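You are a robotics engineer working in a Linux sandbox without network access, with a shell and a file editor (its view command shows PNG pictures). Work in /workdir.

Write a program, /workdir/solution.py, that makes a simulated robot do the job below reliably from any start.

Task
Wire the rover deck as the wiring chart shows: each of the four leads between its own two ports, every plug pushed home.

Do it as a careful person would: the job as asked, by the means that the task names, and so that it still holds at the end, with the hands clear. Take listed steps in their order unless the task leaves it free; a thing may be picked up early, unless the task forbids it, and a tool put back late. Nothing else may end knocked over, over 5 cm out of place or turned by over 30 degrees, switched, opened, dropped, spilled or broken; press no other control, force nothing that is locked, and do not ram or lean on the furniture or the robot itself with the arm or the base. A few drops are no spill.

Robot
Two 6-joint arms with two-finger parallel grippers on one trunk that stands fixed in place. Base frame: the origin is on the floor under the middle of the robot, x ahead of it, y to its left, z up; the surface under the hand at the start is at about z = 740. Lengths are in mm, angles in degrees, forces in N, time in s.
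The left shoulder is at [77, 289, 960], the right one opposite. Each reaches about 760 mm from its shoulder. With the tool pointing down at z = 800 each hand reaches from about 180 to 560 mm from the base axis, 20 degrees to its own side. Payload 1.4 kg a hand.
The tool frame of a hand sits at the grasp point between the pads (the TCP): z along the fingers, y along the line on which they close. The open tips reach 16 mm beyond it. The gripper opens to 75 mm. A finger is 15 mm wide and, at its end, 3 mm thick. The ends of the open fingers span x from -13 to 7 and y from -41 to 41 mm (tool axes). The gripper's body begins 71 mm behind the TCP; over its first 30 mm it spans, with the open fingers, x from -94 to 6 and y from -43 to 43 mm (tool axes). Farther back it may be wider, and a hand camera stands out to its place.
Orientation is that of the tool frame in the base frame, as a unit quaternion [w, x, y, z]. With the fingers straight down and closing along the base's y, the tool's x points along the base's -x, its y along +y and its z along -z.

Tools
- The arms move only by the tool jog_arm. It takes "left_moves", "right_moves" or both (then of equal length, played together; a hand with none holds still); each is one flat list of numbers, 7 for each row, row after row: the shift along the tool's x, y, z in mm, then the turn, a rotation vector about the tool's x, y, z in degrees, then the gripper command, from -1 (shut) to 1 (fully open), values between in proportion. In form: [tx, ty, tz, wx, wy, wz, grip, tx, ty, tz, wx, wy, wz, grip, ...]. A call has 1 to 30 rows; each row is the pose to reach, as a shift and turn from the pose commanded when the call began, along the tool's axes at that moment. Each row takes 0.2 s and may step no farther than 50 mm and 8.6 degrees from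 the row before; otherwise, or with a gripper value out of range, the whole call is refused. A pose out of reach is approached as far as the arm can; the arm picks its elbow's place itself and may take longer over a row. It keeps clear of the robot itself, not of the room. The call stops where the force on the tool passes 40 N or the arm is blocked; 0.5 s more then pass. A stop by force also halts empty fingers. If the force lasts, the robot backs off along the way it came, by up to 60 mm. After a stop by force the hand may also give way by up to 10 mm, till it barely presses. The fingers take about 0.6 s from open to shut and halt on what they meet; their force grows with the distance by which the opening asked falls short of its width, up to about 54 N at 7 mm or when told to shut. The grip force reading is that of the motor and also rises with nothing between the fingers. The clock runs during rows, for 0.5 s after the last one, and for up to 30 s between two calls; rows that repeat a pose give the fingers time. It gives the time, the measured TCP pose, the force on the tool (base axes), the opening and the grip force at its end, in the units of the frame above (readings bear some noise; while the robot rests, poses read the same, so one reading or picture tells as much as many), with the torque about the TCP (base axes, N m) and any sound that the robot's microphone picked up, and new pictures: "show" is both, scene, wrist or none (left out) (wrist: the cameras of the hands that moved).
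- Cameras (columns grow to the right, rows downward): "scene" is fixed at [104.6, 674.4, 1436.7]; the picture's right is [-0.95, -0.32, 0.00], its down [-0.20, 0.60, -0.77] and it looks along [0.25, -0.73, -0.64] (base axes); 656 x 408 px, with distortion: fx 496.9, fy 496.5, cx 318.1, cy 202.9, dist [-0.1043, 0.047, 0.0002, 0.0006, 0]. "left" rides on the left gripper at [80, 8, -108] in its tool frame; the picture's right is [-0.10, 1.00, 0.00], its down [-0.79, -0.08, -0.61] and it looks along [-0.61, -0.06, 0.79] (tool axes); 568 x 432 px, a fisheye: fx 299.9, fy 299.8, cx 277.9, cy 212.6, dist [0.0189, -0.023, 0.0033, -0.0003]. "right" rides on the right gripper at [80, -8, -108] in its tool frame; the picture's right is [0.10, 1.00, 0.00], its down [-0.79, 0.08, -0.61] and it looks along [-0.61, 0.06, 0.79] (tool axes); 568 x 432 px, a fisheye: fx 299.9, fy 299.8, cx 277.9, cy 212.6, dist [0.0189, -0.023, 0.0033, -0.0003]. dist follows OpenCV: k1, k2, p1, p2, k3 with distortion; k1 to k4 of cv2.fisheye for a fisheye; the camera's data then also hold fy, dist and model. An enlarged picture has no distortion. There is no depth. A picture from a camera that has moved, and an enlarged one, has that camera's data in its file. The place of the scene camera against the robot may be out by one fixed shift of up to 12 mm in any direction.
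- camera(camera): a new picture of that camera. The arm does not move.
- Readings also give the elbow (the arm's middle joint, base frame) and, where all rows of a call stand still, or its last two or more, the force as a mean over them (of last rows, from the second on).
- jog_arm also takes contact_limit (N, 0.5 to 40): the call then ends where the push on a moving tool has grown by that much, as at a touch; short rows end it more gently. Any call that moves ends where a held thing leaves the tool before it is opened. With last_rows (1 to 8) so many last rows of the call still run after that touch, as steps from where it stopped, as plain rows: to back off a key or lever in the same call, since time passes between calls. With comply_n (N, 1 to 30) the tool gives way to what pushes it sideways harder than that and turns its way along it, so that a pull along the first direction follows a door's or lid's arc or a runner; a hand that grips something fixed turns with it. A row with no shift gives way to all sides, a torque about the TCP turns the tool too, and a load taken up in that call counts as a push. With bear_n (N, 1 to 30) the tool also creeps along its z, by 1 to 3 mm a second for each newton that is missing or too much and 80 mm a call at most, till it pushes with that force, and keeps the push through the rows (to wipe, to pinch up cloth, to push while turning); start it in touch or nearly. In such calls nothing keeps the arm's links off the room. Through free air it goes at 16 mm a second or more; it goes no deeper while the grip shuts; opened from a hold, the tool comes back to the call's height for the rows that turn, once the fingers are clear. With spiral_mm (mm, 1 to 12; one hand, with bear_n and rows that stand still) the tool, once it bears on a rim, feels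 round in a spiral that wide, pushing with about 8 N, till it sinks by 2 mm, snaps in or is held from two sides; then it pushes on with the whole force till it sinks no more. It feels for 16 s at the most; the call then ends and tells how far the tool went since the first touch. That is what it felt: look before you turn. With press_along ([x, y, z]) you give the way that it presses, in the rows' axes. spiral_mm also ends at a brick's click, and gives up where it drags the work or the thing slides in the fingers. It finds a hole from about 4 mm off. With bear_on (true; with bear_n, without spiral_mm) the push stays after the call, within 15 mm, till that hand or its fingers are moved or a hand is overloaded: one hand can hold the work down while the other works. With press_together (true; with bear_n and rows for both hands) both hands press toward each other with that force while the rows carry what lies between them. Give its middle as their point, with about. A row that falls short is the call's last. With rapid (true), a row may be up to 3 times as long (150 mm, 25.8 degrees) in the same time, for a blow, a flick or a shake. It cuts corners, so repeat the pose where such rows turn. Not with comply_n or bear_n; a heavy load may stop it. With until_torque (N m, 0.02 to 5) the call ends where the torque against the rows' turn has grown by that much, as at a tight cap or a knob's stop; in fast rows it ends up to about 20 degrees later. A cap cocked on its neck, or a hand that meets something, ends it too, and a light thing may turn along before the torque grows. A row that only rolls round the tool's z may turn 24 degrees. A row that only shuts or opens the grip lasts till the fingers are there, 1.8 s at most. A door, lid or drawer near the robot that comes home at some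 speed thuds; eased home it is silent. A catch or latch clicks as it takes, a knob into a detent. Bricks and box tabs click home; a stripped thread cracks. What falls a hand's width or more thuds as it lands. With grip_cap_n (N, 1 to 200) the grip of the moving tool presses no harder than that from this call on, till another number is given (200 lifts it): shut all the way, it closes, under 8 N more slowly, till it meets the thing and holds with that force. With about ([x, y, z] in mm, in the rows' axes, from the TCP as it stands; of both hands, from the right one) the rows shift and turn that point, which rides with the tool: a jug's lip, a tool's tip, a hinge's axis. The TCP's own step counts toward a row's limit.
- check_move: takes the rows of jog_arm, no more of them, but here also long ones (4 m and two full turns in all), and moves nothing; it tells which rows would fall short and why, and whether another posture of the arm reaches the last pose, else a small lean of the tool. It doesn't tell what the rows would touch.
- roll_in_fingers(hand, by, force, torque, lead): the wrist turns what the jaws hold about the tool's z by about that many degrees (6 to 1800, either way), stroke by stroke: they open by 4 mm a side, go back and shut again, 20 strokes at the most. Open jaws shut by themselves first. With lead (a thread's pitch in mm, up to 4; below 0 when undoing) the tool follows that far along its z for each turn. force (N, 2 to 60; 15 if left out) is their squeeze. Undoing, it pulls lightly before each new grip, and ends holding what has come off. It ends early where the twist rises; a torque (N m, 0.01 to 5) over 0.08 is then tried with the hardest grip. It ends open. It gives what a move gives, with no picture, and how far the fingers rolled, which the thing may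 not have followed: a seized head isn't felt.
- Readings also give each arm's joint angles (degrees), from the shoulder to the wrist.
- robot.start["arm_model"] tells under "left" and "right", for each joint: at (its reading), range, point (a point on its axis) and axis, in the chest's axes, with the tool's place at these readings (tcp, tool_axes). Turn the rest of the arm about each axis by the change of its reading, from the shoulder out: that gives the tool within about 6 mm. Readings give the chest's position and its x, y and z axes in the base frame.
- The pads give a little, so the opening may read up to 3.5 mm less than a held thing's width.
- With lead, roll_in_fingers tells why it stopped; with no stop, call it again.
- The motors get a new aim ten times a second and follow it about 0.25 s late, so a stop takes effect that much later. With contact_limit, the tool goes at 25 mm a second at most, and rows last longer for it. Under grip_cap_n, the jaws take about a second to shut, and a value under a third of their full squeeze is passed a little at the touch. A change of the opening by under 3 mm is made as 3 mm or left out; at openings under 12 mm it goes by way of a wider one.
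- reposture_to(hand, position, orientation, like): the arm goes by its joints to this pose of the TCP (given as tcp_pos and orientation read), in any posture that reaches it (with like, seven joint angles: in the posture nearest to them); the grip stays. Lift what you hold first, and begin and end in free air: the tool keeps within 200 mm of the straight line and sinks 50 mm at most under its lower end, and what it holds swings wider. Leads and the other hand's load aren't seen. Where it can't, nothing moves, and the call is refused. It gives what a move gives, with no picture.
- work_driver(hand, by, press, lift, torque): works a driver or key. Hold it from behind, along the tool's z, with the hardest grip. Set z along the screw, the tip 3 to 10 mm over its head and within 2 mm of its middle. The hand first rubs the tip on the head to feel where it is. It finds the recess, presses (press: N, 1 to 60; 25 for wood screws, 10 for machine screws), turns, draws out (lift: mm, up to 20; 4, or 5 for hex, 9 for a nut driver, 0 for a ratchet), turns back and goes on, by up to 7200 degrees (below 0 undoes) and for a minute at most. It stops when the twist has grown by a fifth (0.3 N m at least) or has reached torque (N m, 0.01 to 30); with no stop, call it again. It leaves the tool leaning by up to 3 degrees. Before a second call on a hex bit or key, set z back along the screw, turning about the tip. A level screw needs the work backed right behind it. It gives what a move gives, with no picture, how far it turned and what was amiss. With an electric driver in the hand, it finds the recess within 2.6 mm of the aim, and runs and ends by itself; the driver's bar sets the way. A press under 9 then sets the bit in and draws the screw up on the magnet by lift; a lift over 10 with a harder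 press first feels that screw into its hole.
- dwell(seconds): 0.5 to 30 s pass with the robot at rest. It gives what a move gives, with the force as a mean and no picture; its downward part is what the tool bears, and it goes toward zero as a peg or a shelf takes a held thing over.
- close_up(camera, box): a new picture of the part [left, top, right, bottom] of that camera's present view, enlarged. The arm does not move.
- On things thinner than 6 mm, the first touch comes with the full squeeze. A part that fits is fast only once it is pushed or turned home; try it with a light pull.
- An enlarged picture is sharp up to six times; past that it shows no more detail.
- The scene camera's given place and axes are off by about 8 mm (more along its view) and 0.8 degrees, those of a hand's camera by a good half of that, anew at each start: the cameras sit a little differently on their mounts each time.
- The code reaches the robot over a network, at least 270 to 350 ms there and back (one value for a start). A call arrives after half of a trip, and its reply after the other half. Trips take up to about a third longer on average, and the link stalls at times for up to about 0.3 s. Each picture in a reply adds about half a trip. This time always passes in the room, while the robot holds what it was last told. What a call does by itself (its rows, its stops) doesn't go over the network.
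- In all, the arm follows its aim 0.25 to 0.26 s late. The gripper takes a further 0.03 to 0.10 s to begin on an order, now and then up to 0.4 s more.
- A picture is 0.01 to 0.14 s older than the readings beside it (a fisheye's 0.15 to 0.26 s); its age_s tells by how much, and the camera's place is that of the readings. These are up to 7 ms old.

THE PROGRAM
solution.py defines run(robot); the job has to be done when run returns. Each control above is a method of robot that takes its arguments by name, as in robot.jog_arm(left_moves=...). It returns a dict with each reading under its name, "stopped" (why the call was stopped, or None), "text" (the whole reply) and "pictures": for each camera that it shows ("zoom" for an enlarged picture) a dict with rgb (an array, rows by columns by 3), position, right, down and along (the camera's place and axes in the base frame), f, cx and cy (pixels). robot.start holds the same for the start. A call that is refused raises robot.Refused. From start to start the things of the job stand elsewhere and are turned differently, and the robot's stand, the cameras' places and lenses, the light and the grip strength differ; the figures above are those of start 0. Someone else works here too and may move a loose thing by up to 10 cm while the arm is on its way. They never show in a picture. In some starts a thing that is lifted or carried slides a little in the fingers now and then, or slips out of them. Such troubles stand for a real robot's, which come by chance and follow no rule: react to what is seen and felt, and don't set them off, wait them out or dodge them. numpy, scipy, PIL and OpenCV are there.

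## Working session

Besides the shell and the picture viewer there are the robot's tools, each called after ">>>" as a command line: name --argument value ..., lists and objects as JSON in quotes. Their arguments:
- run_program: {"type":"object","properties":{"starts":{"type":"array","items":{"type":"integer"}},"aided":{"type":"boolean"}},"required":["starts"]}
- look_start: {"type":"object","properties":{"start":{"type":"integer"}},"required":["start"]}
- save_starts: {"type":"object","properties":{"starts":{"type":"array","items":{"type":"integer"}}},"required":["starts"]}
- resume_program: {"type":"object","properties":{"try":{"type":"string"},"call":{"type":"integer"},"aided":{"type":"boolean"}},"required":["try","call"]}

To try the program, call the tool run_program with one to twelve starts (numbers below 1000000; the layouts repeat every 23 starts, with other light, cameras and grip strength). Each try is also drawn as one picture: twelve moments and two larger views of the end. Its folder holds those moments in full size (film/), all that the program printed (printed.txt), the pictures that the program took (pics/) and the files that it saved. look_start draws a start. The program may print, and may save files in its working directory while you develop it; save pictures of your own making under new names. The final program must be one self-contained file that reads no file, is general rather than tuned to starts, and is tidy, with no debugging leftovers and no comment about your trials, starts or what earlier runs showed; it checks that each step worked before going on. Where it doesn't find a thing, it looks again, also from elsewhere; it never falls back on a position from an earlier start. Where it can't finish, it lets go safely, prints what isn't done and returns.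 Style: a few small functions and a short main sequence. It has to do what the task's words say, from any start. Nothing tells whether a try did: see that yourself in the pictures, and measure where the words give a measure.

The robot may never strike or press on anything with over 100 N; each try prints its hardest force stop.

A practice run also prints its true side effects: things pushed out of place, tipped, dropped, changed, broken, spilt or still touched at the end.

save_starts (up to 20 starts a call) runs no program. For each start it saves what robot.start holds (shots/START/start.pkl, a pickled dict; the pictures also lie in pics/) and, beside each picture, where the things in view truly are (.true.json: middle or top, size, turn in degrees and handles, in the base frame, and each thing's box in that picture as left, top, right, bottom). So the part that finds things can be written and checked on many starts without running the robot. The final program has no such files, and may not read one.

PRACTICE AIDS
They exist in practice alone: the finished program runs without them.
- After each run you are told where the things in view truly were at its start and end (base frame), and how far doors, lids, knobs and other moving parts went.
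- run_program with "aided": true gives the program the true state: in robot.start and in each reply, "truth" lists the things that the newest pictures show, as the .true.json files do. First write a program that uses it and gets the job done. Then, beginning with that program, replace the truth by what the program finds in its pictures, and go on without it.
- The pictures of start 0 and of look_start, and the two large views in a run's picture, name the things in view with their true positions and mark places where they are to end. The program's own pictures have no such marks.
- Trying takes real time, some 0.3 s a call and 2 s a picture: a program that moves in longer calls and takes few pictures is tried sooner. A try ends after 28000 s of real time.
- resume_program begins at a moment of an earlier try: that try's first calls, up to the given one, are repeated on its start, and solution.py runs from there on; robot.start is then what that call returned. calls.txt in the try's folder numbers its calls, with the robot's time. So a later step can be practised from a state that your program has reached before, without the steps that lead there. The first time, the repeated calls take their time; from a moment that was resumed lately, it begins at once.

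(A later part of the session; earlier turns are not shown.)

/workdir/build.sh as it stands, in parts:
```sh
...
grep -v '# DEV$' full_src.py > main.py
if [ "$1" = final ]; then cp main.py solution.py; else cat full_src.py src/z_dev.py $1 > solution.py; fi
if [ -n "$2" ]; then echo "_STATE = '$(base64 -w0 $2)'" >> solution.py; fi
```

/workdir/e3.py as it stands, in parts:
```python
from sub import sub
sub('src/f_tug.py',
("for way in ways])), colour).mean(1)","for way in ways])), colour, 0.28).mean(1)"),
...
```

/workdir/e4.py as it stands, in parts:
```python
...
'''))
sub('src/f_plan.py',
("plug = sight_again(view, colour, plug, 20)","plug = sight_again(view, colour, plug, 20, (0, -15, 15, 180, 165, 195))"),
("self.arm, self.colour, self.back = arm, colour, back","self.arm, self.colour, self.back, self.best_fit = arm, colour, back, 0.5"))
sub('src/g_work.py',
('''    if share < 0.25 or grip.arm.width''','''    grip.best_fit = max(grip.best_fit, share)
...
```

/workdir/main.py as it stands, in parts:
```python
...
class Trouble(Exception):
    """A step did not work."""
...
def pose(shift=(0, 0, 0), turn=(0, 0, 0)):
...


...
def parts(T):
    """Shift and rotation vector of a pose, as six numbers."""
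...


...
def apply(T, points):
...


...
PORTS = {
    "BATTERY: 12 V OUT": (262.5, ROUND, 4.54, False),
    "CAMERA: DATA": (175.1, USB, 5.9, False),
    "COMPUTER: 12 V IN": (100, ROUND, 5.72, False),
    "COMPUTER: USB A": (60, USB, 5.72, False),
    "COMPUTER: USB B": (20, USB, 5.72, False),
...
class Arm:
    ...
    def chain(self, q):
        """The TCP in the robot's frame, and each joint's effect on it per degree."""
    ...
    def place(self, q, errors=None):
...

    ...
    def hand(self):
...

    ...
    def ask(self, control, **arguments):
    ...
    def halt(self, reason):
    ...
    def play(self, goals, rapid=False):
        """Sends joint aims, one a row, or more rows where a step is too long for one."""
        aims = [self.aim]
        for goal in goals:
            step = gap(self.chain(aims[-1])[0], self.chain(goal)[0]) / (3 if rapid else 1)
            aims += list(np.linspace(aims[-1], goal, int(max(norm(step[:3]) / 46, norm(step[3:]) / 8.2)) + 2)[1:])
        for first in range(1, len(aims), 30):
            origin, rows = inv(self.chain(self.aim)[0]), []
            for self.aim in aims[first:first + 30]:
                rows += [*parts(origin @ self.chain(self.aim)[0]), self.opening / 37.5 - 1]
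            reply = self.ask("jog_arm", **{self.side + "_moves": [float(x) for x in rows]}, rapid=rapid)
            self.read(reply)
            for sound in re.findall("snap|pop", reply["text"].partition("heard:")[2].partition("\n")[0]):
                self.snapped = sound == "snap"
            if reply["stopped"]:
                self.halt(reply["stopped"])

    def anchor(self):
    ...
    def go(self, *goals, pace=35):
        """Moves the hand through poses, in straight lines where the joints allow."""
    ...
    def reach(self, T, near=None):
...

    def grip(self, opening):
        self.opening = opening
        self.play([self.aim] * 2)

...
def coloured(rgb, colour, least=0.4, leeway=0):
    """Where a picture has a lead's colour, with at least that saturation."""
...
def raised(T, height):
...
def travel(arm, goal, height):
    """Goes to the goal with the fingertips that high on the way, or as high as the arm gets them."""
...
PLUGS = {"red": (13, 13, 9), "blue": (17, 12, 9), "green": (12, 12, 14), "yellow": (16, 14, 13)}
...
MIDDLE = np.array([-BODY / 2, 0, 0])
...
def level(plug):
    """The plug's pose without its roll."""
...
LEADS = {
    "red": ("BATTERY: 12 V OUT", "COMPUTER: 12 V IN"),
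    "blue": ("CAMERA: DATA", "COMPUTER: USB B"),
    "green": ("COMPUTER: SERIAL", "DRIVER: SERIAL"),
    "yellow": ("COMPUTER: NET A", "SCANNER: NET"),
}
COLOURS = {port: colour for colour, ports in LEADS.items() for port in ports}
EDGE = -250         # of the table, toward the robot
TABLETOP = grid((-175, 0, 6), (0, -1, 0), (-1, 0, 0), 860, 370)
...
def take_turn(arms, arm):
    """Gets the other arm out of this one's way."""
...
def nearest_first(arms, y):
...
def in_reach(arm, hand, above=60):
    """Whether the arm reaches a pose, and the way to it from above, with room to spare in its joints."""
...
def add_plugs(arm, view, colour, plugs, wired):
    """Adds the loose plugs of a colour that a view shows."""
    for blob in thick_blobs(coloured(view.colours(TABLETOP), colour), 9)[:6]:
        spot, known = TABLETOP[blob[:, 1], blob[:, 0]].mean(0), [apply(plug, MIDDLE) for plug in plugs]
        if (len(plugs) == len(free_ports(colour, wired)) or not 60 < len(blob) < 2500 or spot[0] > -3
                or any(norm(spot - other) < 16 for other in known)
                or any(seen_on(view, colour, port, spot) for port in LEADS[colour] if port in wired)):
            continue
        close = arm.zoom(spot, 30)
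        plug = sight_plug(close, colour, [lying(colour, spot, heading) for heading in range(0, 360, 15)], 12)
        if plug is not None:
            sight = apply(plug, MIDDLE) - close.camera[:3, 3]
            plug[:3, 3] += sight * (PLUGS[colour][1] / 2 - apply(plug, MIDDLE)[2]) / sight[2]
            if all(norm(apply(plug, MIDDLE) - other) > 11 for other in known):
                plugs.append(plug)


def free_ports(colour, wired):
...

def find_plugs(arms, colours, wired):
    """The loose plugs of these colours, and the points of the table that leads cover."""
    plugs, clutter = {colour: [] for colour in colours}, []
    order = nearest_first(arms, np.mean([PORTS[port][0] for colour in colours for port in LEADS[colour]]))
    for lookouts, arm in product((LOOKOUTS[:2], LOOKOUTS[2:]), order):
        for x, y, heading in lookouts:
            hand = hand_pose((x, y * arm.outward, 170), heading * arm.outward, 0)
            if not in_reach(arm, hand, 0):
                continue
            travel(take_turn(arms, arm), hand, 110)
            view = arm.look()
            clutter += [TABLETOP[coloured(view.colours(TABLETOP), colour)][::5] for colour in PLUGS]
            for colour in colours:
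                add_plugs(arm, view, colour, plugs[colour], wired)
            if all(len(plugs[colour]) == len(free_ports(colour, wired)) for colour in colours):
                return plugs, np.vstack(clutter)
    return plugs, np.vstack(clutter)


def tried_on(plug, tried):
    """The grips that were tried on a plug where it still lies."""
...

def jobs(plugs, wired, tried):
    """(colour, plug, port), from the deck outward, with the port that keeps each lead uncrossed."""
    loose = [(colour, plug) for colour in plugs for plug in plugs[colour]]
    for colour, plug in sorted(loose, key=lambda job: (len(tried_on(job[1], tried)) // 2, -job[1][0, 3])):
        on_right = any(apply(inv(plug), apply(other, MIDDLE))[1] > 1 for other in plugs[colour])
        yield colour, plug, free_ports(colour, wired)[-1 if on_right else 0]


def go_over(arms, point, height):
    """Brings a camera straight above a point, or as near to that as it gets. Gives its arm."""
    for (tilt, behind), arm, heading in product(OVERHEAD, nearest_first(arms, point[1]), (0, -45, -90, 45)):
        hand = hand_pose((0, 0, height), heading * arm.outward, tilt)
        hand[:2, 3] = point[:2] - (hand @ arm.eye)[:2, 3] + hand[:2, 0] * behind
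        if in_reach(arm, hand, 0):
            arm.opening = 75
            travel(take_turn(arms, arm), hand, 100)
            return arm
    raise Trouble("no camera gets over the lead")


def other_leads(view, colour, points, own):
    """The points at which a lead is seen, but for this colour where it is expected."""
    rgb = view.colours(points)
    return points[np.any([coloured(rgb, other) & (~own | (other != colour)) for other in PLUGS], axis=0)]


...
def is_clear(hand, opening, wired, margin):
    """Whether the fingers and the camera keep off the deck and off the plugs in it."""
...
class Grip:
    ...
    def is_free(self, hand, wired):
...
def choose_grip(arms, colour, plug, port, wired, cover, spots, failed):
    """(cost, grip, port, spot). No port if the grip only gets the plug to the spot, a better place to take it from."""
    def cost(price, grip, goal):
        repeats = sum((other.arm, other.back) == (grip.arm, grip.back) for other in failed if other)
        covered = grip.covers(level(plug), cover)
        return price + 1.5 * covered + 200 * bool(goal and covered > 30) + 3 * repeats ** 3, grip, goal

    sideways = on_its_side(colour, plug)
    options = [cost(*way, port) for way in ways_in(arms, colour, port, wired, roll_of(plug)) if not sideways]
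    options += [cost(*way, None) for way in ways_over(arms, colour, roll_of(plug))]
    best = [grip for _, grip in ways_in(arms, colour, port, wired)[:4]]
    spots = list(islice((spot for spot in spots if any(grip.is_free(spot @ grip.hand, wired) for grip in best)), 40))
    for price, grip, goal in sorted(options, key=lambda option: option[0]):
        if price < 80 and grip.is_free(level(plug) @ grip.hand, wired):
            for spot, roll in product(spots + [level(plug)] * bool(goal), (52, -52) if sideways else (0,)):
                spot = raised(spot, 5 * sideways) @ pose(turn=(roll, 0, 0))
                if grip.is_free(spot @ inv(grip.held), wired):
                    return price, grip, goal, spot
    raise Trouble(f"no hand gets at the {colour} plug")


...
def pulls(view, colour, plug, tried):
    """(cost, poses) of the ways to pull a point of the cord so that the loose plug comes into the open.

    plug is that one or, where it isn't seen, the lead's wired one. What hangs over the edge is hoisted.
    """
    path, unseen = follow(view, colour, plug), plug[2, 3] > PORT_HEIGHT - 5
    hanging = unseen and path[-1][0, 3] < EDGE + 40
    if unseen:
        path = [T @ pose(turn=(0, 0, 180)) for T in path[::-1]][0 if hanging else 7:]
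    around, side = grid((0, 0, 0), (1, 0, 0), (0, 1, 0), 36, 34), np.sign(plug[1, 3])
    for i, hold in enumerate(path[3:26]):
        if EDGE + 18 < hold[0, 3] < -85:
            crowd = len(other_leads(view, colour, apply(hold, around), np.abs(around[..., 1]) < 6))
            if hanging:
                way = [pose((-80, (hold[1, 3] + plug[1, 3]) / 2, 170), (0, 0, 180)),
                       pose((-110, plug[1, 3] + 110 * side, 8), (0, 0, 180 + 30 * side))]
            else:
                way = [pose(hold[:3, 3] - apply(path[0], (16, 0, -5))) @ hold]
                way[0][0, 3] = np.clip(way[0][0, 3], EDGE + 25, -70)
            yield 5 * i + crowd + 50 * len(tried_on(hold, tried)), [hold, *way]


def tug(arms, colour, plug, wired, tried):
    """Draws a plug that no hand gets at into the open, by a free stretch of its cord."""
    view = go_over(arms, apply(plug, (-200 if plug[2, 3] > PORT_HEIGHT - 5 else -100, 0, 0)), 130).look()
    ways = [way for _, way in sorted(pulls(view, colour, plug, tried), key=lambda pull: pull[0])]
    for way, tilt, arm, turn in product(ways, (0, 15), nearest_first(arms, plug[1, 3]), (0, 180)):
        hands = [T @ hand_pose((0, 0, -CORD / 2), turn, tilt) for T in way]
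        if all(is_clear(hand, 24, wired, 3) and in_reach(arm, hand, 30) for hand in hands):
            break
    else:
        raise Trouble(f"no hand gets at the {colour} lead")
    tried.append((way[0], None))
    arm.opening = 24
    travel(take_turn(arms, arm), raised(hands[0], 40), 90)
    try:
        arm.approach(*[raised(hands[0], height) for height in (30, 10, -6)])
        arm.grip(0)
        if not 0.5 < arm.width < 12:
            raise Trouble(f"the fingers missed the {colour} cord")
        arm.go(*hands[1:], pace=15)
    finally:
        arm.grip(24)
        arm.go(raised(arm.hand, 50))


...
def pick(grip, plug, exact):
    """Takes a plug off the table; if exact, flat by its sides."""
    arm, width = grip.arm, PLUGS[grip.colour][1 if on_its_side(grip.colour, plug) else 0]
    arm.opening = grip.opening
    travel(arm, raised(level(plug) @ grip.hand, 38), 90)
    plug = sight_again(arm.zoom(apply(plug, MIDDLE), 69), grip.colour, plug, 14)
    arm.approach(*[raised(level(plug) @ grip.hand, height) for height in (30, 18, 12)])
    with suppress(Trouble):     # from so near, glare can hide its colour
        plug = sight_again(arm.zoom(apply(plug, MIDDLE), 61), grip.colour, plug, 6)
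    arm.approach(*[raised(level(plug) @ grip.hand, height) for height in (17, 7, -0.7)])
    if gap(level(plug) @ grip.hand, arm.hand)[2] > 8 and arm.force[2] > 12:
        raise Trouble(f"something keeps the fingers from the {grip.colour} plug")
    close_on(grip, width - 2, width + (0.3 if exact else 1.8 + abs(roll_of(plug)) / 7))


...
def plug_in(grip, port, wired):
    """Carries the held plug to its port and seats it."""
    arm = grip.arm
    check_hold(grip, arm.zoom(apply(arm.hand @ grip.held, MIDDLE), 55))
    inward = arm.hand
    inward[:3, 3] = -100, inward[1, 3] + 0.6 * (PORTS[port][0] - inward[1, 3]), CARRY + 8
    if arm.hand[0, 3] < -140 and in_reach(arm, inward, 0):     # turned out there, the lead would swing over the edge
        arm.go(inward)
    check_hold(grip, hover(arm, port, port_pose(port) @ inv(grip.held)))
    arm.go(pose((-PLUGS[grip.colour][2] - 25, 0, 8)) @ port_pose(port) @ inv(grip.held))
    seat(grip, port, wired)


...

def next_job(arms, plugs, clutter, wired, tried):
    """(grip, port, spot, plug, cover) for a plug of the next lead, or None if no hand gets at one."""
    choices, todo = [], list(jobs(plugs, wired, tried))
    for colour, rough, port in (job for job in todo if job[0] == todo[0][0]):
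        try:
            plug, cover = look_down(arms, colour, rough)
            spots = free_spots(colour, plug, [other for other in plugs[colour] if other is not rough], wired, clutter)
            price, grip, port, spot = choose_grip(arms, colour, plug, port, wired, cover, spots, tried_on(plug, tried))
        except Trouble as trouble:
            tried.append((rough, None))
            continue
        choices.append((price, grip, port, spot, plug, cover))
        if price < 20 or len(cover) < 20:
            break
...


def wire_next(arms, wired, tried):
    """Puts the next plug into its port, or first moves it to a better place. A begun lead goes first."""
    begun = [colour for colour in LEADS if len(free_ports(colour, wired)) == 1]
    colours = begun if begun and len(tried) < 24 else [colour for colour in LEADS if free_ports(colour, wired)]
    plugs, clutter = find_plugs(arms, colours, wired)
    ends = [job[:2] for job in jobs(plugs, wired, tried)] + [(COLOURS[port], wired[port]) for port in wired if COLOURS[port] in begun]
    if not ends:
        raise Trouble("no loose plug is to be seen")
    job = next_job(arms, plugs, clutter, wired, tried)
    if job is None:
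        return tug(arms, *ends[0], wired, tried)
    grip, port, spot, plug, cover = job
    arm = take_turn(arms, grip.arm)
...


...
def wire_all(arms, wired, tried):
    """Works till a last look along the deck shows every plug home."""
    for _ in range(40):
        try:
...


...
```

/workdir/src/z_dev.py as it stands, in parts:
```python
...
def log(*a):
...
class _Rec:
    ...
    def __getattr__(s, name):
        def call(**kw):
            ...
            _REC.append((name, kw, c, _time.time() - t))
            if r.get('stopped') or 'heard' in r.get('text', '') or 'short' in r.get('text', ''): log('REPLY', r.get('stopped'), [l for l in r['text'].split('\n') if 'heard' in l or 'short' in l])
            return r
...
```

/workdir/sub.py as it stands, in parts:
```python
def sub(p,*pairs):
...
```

View /workdir/v/m.png

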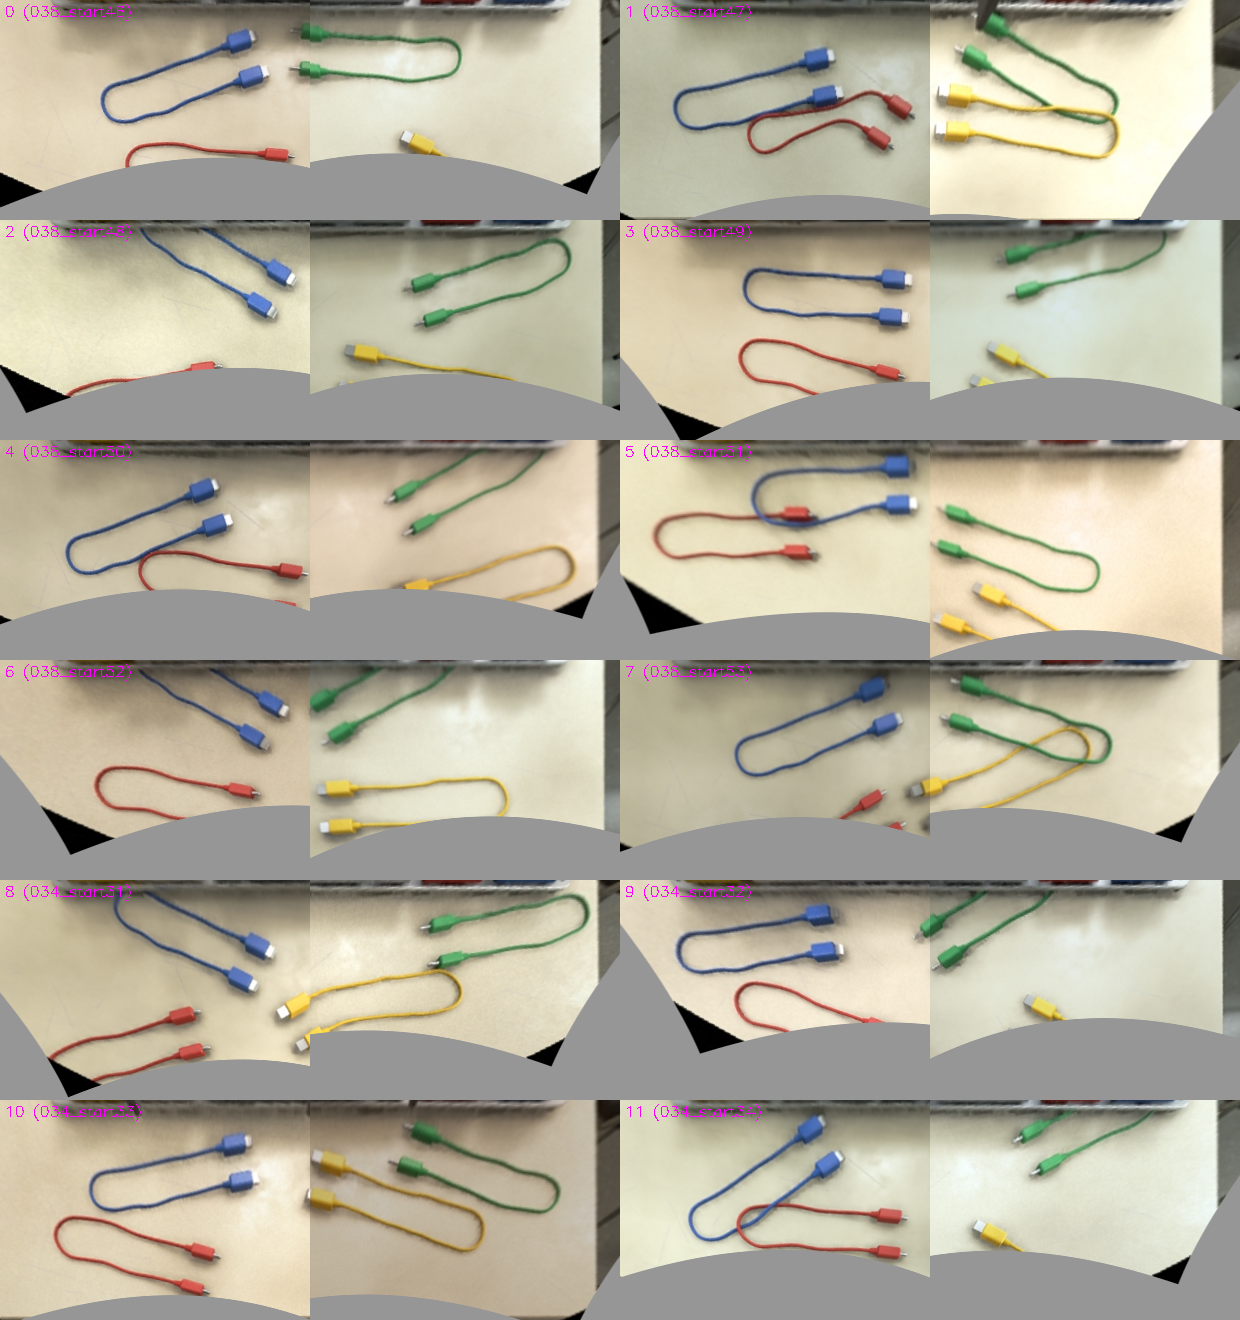

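View /workdir/v/m1.png

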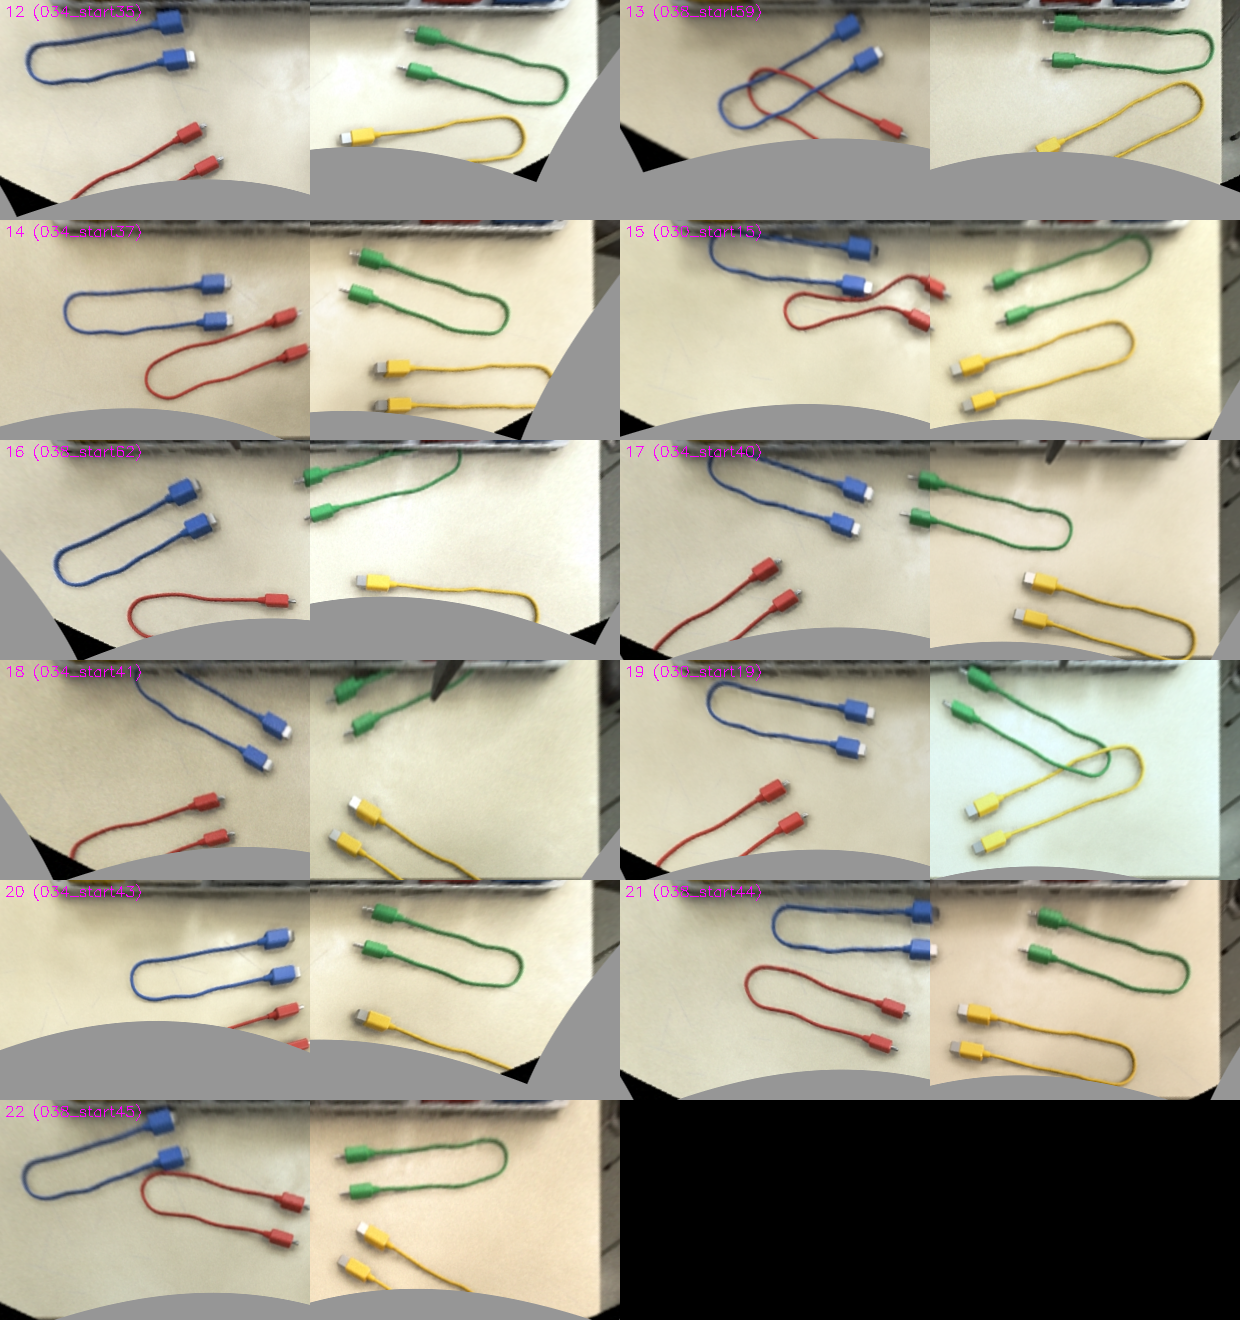

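```bash
cd /workdir && cp -r src old_src_038 && cat sub.py && python3 - <<'E'
from sub import sub
sub('src/c_arm.py',
('''            if reply["stopped"]:
                self.halt(reply["stopped"])
''','''            if reply["stopped"] or "out of reach" in reply["text"]:
                self.halt(reply["stopped"] or "a row fell short")
'''),
('''    def grip(self, opening):''','''    def clears_trunk(self, T):
        """Whether the robot's own check lets the hand down to T, with room to spare."""
        origin, tcp = inv(self.chain(self.aim)[0]), self.chain(self.reach(T, self.rest))[0]
        rows = [float(x) for up in (50, 0) for x in (*parts(origin @ pose((-12, 0, up)) @ tcp), 0)]
        return "would meet" not in self.ask("check_move", **{self.side + "_moves": rows})["text"]

    def grip(self, opening):'''))
sub('src/f_plan.py',
('''EDGE = -250 ''','''# The devices' ports from the outside in, then the computer's from the inside out: so few loops come to lie on loose plugs.
ORDER = sorted(COLOURS, key=lambda port: abs(PORTS[port][0]) * (1 if port.startswith("COMPUTER") else -1))
EDGE = -250 '''),
('any(norm(spot - other) < 16 for other in known)','any(norm(spot - other) < 18 for other in known)'),
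('''if all(norm(apply(plug, MIDDLE) - other) > 11 for other in known):''','''if all(norm(apply(plug, MIDDLE) - other) > 20 for other in known):'''),
('''def find_plugs(arms, colours, wired):
    """The loose plugs of these colours, and the points of the table that leads cover."""
    plugs, clutter = {colour: [] for colour in colours}, []
    order = nearest_first(arms, np.mean([PORTS[port][0] for colour in colours for port in LEADS[colour]]))
''','''def find_plugs(arms, colour, wired):
    """The loose plugs of a lead, and the points of the table that leads cover."""
    plugs, clutter = [], []
    order = nearest_first(arms, np.mean([PORTS[port][0] for port in LEADS[colour]]))
'''),
('''            clutter += [TABLETOP[coloured(view.colours(TABLETOP), colour)][::5] for colour in PLUGS]
            for colour in colours:
                add_plugs(arm, view, colour, plugs[colour], wired)
            if all(len(plugs[colour]) == len(free_ports(colour, wired)) for colour in colours):
''','''            clutter += [TABLETOP[coloured(view.colours(TABLETOP), other)][::5] for other in PLUGS]
            add_plugs(arm, view, colour, plugs, wired)
            if len(plugs) == len(free_ports(colour, wired)):
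'''),
('''def jobs(plugs, wired, tried):
    """(colour, plug, port), from the deck outward, with the port that keeps each lead uncrossed."""
    loose = [(colour, plug) for colour in plugs for plug in plugs[colour]]
    for colour, plug in sorted(loose, key=lambda job: (len(tried_on(job[1], tried)) // 2, -job[1][0, 3])):
        on_right = any(apply(inv(plug), apply(other, MIDDLE))[1] > 1 for other in plugs[colour])
        yield colour, plug, free_ports(colour, wired)[-1 if on_right else 0]
''','''def pair_up(plugs, ports, tried):
    """(plug, port) so that the lead stays uncrossed, in the order in which to try them."""
    on_right = [any(apply(inv(plug), apply(other, MIDDLE))[1] > 1 for other in plugs) for plug in plugs]
    pairs = [(plug, ports[-1 if right else 0]) for plug, right in zip(plugs, on_right)]
    return sorted(pairs, key=lambda pair: (len(tried_on(pair[0], tried)) // 2, ORDER.index(pair[1])))
'''),
('''        if in_reach(arm, hand, 0):
            arm.opening = 75
            travel(take_turn(arms, arm), hand, 100)
''','''        if in_reach(arm, hand, 0) and take_turn(arms, arm).clears_trunk(hand):
            arm.opening = 75
            travel(arm, hand, 100)
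'''),
('''    return points[np.any([coloured(rgb, other) & (~own | (other != colour)) for other in PLUGS], axis=0)]
''','''    seen = np.any([coloured(rgb, other) & (~own | (other != colour)) for other in PLUGS], axis=0)
    return points[seen & (points[..., 0] < -4)]
'''),
('''        if price < 80 and grip.is_free(level(plug) @ grip.hand, wired):
''','''        hand = level(plug) @ grip.hand
        if price < 80 and grip.is_free(hand, wired) and take_turn(arms, grip.arm).clears_trunk(hand):
'''),
('''                if grip.is_free(spot @ inv(grip.held), wired):
''','''                if grip.is_free(spot @ inv(grip.held), wired) and grip.arm.clears_trunk(spot @ inv(grip.held)):
'''))
sub('src/f_tug.py',
('''    for i, hold in enumerate(path[3:26]):
        if EDGE + 18 < hold[0, 3] < -85:''','''    for i, hold in enumerate(path[3:45]):
        if EDGE + 18 < hold[0, 3] < -12:'''),
('EDGE + 25, -70)','EDGE + 25, -110)'),
('''yield 5 * i + crowd + 50 * len(tried_on(hold, tried)), [hold, *way]''','''yield 5 * i + crowd + max(0, hold[0, 3] + 85) + 50 * len(tried_on(hold, tried)), [hold, *way]'''),
('''        if all(is_clear(hand, 24, wired, 3) and in_reach(arm, hand, 30) for hand in hands):
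            break''','''        if all(is_clear(hand, 24, wired, 3) and in_reach(arm, hand, 30) for hand in hands):
            if all(take_turn(arms, arm).clears_trunk(hand) for hand in hands):
                break'''),
('travel(take_turn(arms, arm), raised(hands[0], 40), 90)','travel(arm, raised(hands[0], 40), 90)'),
('for height in (30, 10, -6)])','for height in (30, 10, -6)], pace=4)'))
sub('src/g_work.py',
('for height in (17, 7, -0.7)])','for height in (17, 7, -0.7)], pace=4)'),
('''    if arm.hand[0, 3] < -140 and in_reach(arm, inward, 0):     # turned out there, the lead would swing over the edge
        arm.go(inward)
''','''    if arm.hand[0, 3] < -140 and len(free_ports(grip.colour, wired)) == 2 and in_reach(arm, inward, 0):
        arm.go(inward)      # turned out there, a loose lead would swing over the edge
'''),
('''def next_job(arms, plugs, clutter, wired, tried):
    """(grip, port, spot, plug, cover) for a plug of the next lead, or None if no hand gets at one."""
    choices, todo = [], list(jobs(plugs, wired, tried))
    for colour, rough, port in (job for job in todo if job[0] == todo[0][0]):
''','''def next_job(arms, colour, pairs, clutter, wired, tried):
    """(grip, port, spot, plug, cover) for a plug of a lead, or None if no hand gets at one."""
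    choices = []
    for rough, port in pairs:
'''),
('[other for other in plugs[colour] if other is not rough]','[other for other, _ in pairs if other is not rough]'),
('''def wire_next(arms, wired, tried):
    """Puts the next plug into its port, or first moves it to a better place. A begun lead goes first."""
    begun = [colour for colour in LEADS if len(free_ports(colour, wired)) == 1]
    colours = begun if begun and len(tried) < 24 else [colour for colour in LEADS if free_ports(colour, wired)]
    plugs, clutter = find_plugs(arms, colours, wired)
    ends = [job[:2] for job in jobs(plugs, wired, tried)] + [(COLOURS[port], wired[port]) for port in wired if COLOURS[port] in begun]
    if not ends:
        raise Trouble("no loose plug is to be seen")
    job = next_job(arms, plugs, clutter, wired, tried)
    if job is None:
        return tug(arms, *ends[0], wired, tried)
''','''def wire_next(arms, colour, wired, tried):
    """Puts a plug of a lead into its port, or first moves it to a better place."""
    plugs, clutter = find_plugs(arms, colour, wired)
    pairs = pair_up(plugs, free_ports(colour, wired), tried)
    ends = [plug for plug, _ in pairs] + [wired[port] for port in LEADS[colour] if port in wired]
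    if not ends:
        raise Trouble(f"no {colour} plug is to be seen")
    job = next_job(arms, colour, pairs, clutter, wired, tried)
    if job is None:
        return tug(arms, colour, ends[0], wired, tried)
'''),
('''    """Works till a last look along the deck shows every plug home."""
''','''    """Works till a last look along the deck shows every plug home. A port that holds things up is put off."""
    turns = dict.fromkeys(ORDER, 0)
'''),
('''                wire_next(arms, wired, tried)
''','''                port = min((port for port in ORDER if port not in wired), key=lambda port: turns[port] // 4)
                turns[port] += 1
                wire_next(arms, COLOURS[port], wired, tried)
'''))
sub('src/z_dev.py',("or 'short' in r.get('text', ''): log(","or 'short' in r.get('text', ''): log("))
E
sh build.sh full.py && python3 -c "
import main; print(main.ORDER)"; python3 -m pyflakes main.py
```

```text
def sub(p,*pairs):
    s=open(p).read()
    for a,b in pairs:
        assert a in s,(p,a); s=s.replace(a,b)
    open(p,'w').write(s)
['BATTERY: 12 V OUT', 'SCANNER: NET', 'CAMERA: DATA', 'DRIVER: SERIAL', 'COMPUTER: USB B', 'COMPUTER: SERIAL', 'COMPUTER: NET A', 'COMPUTER: 12 V IN']
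python3.13: No module named pyflakes
```

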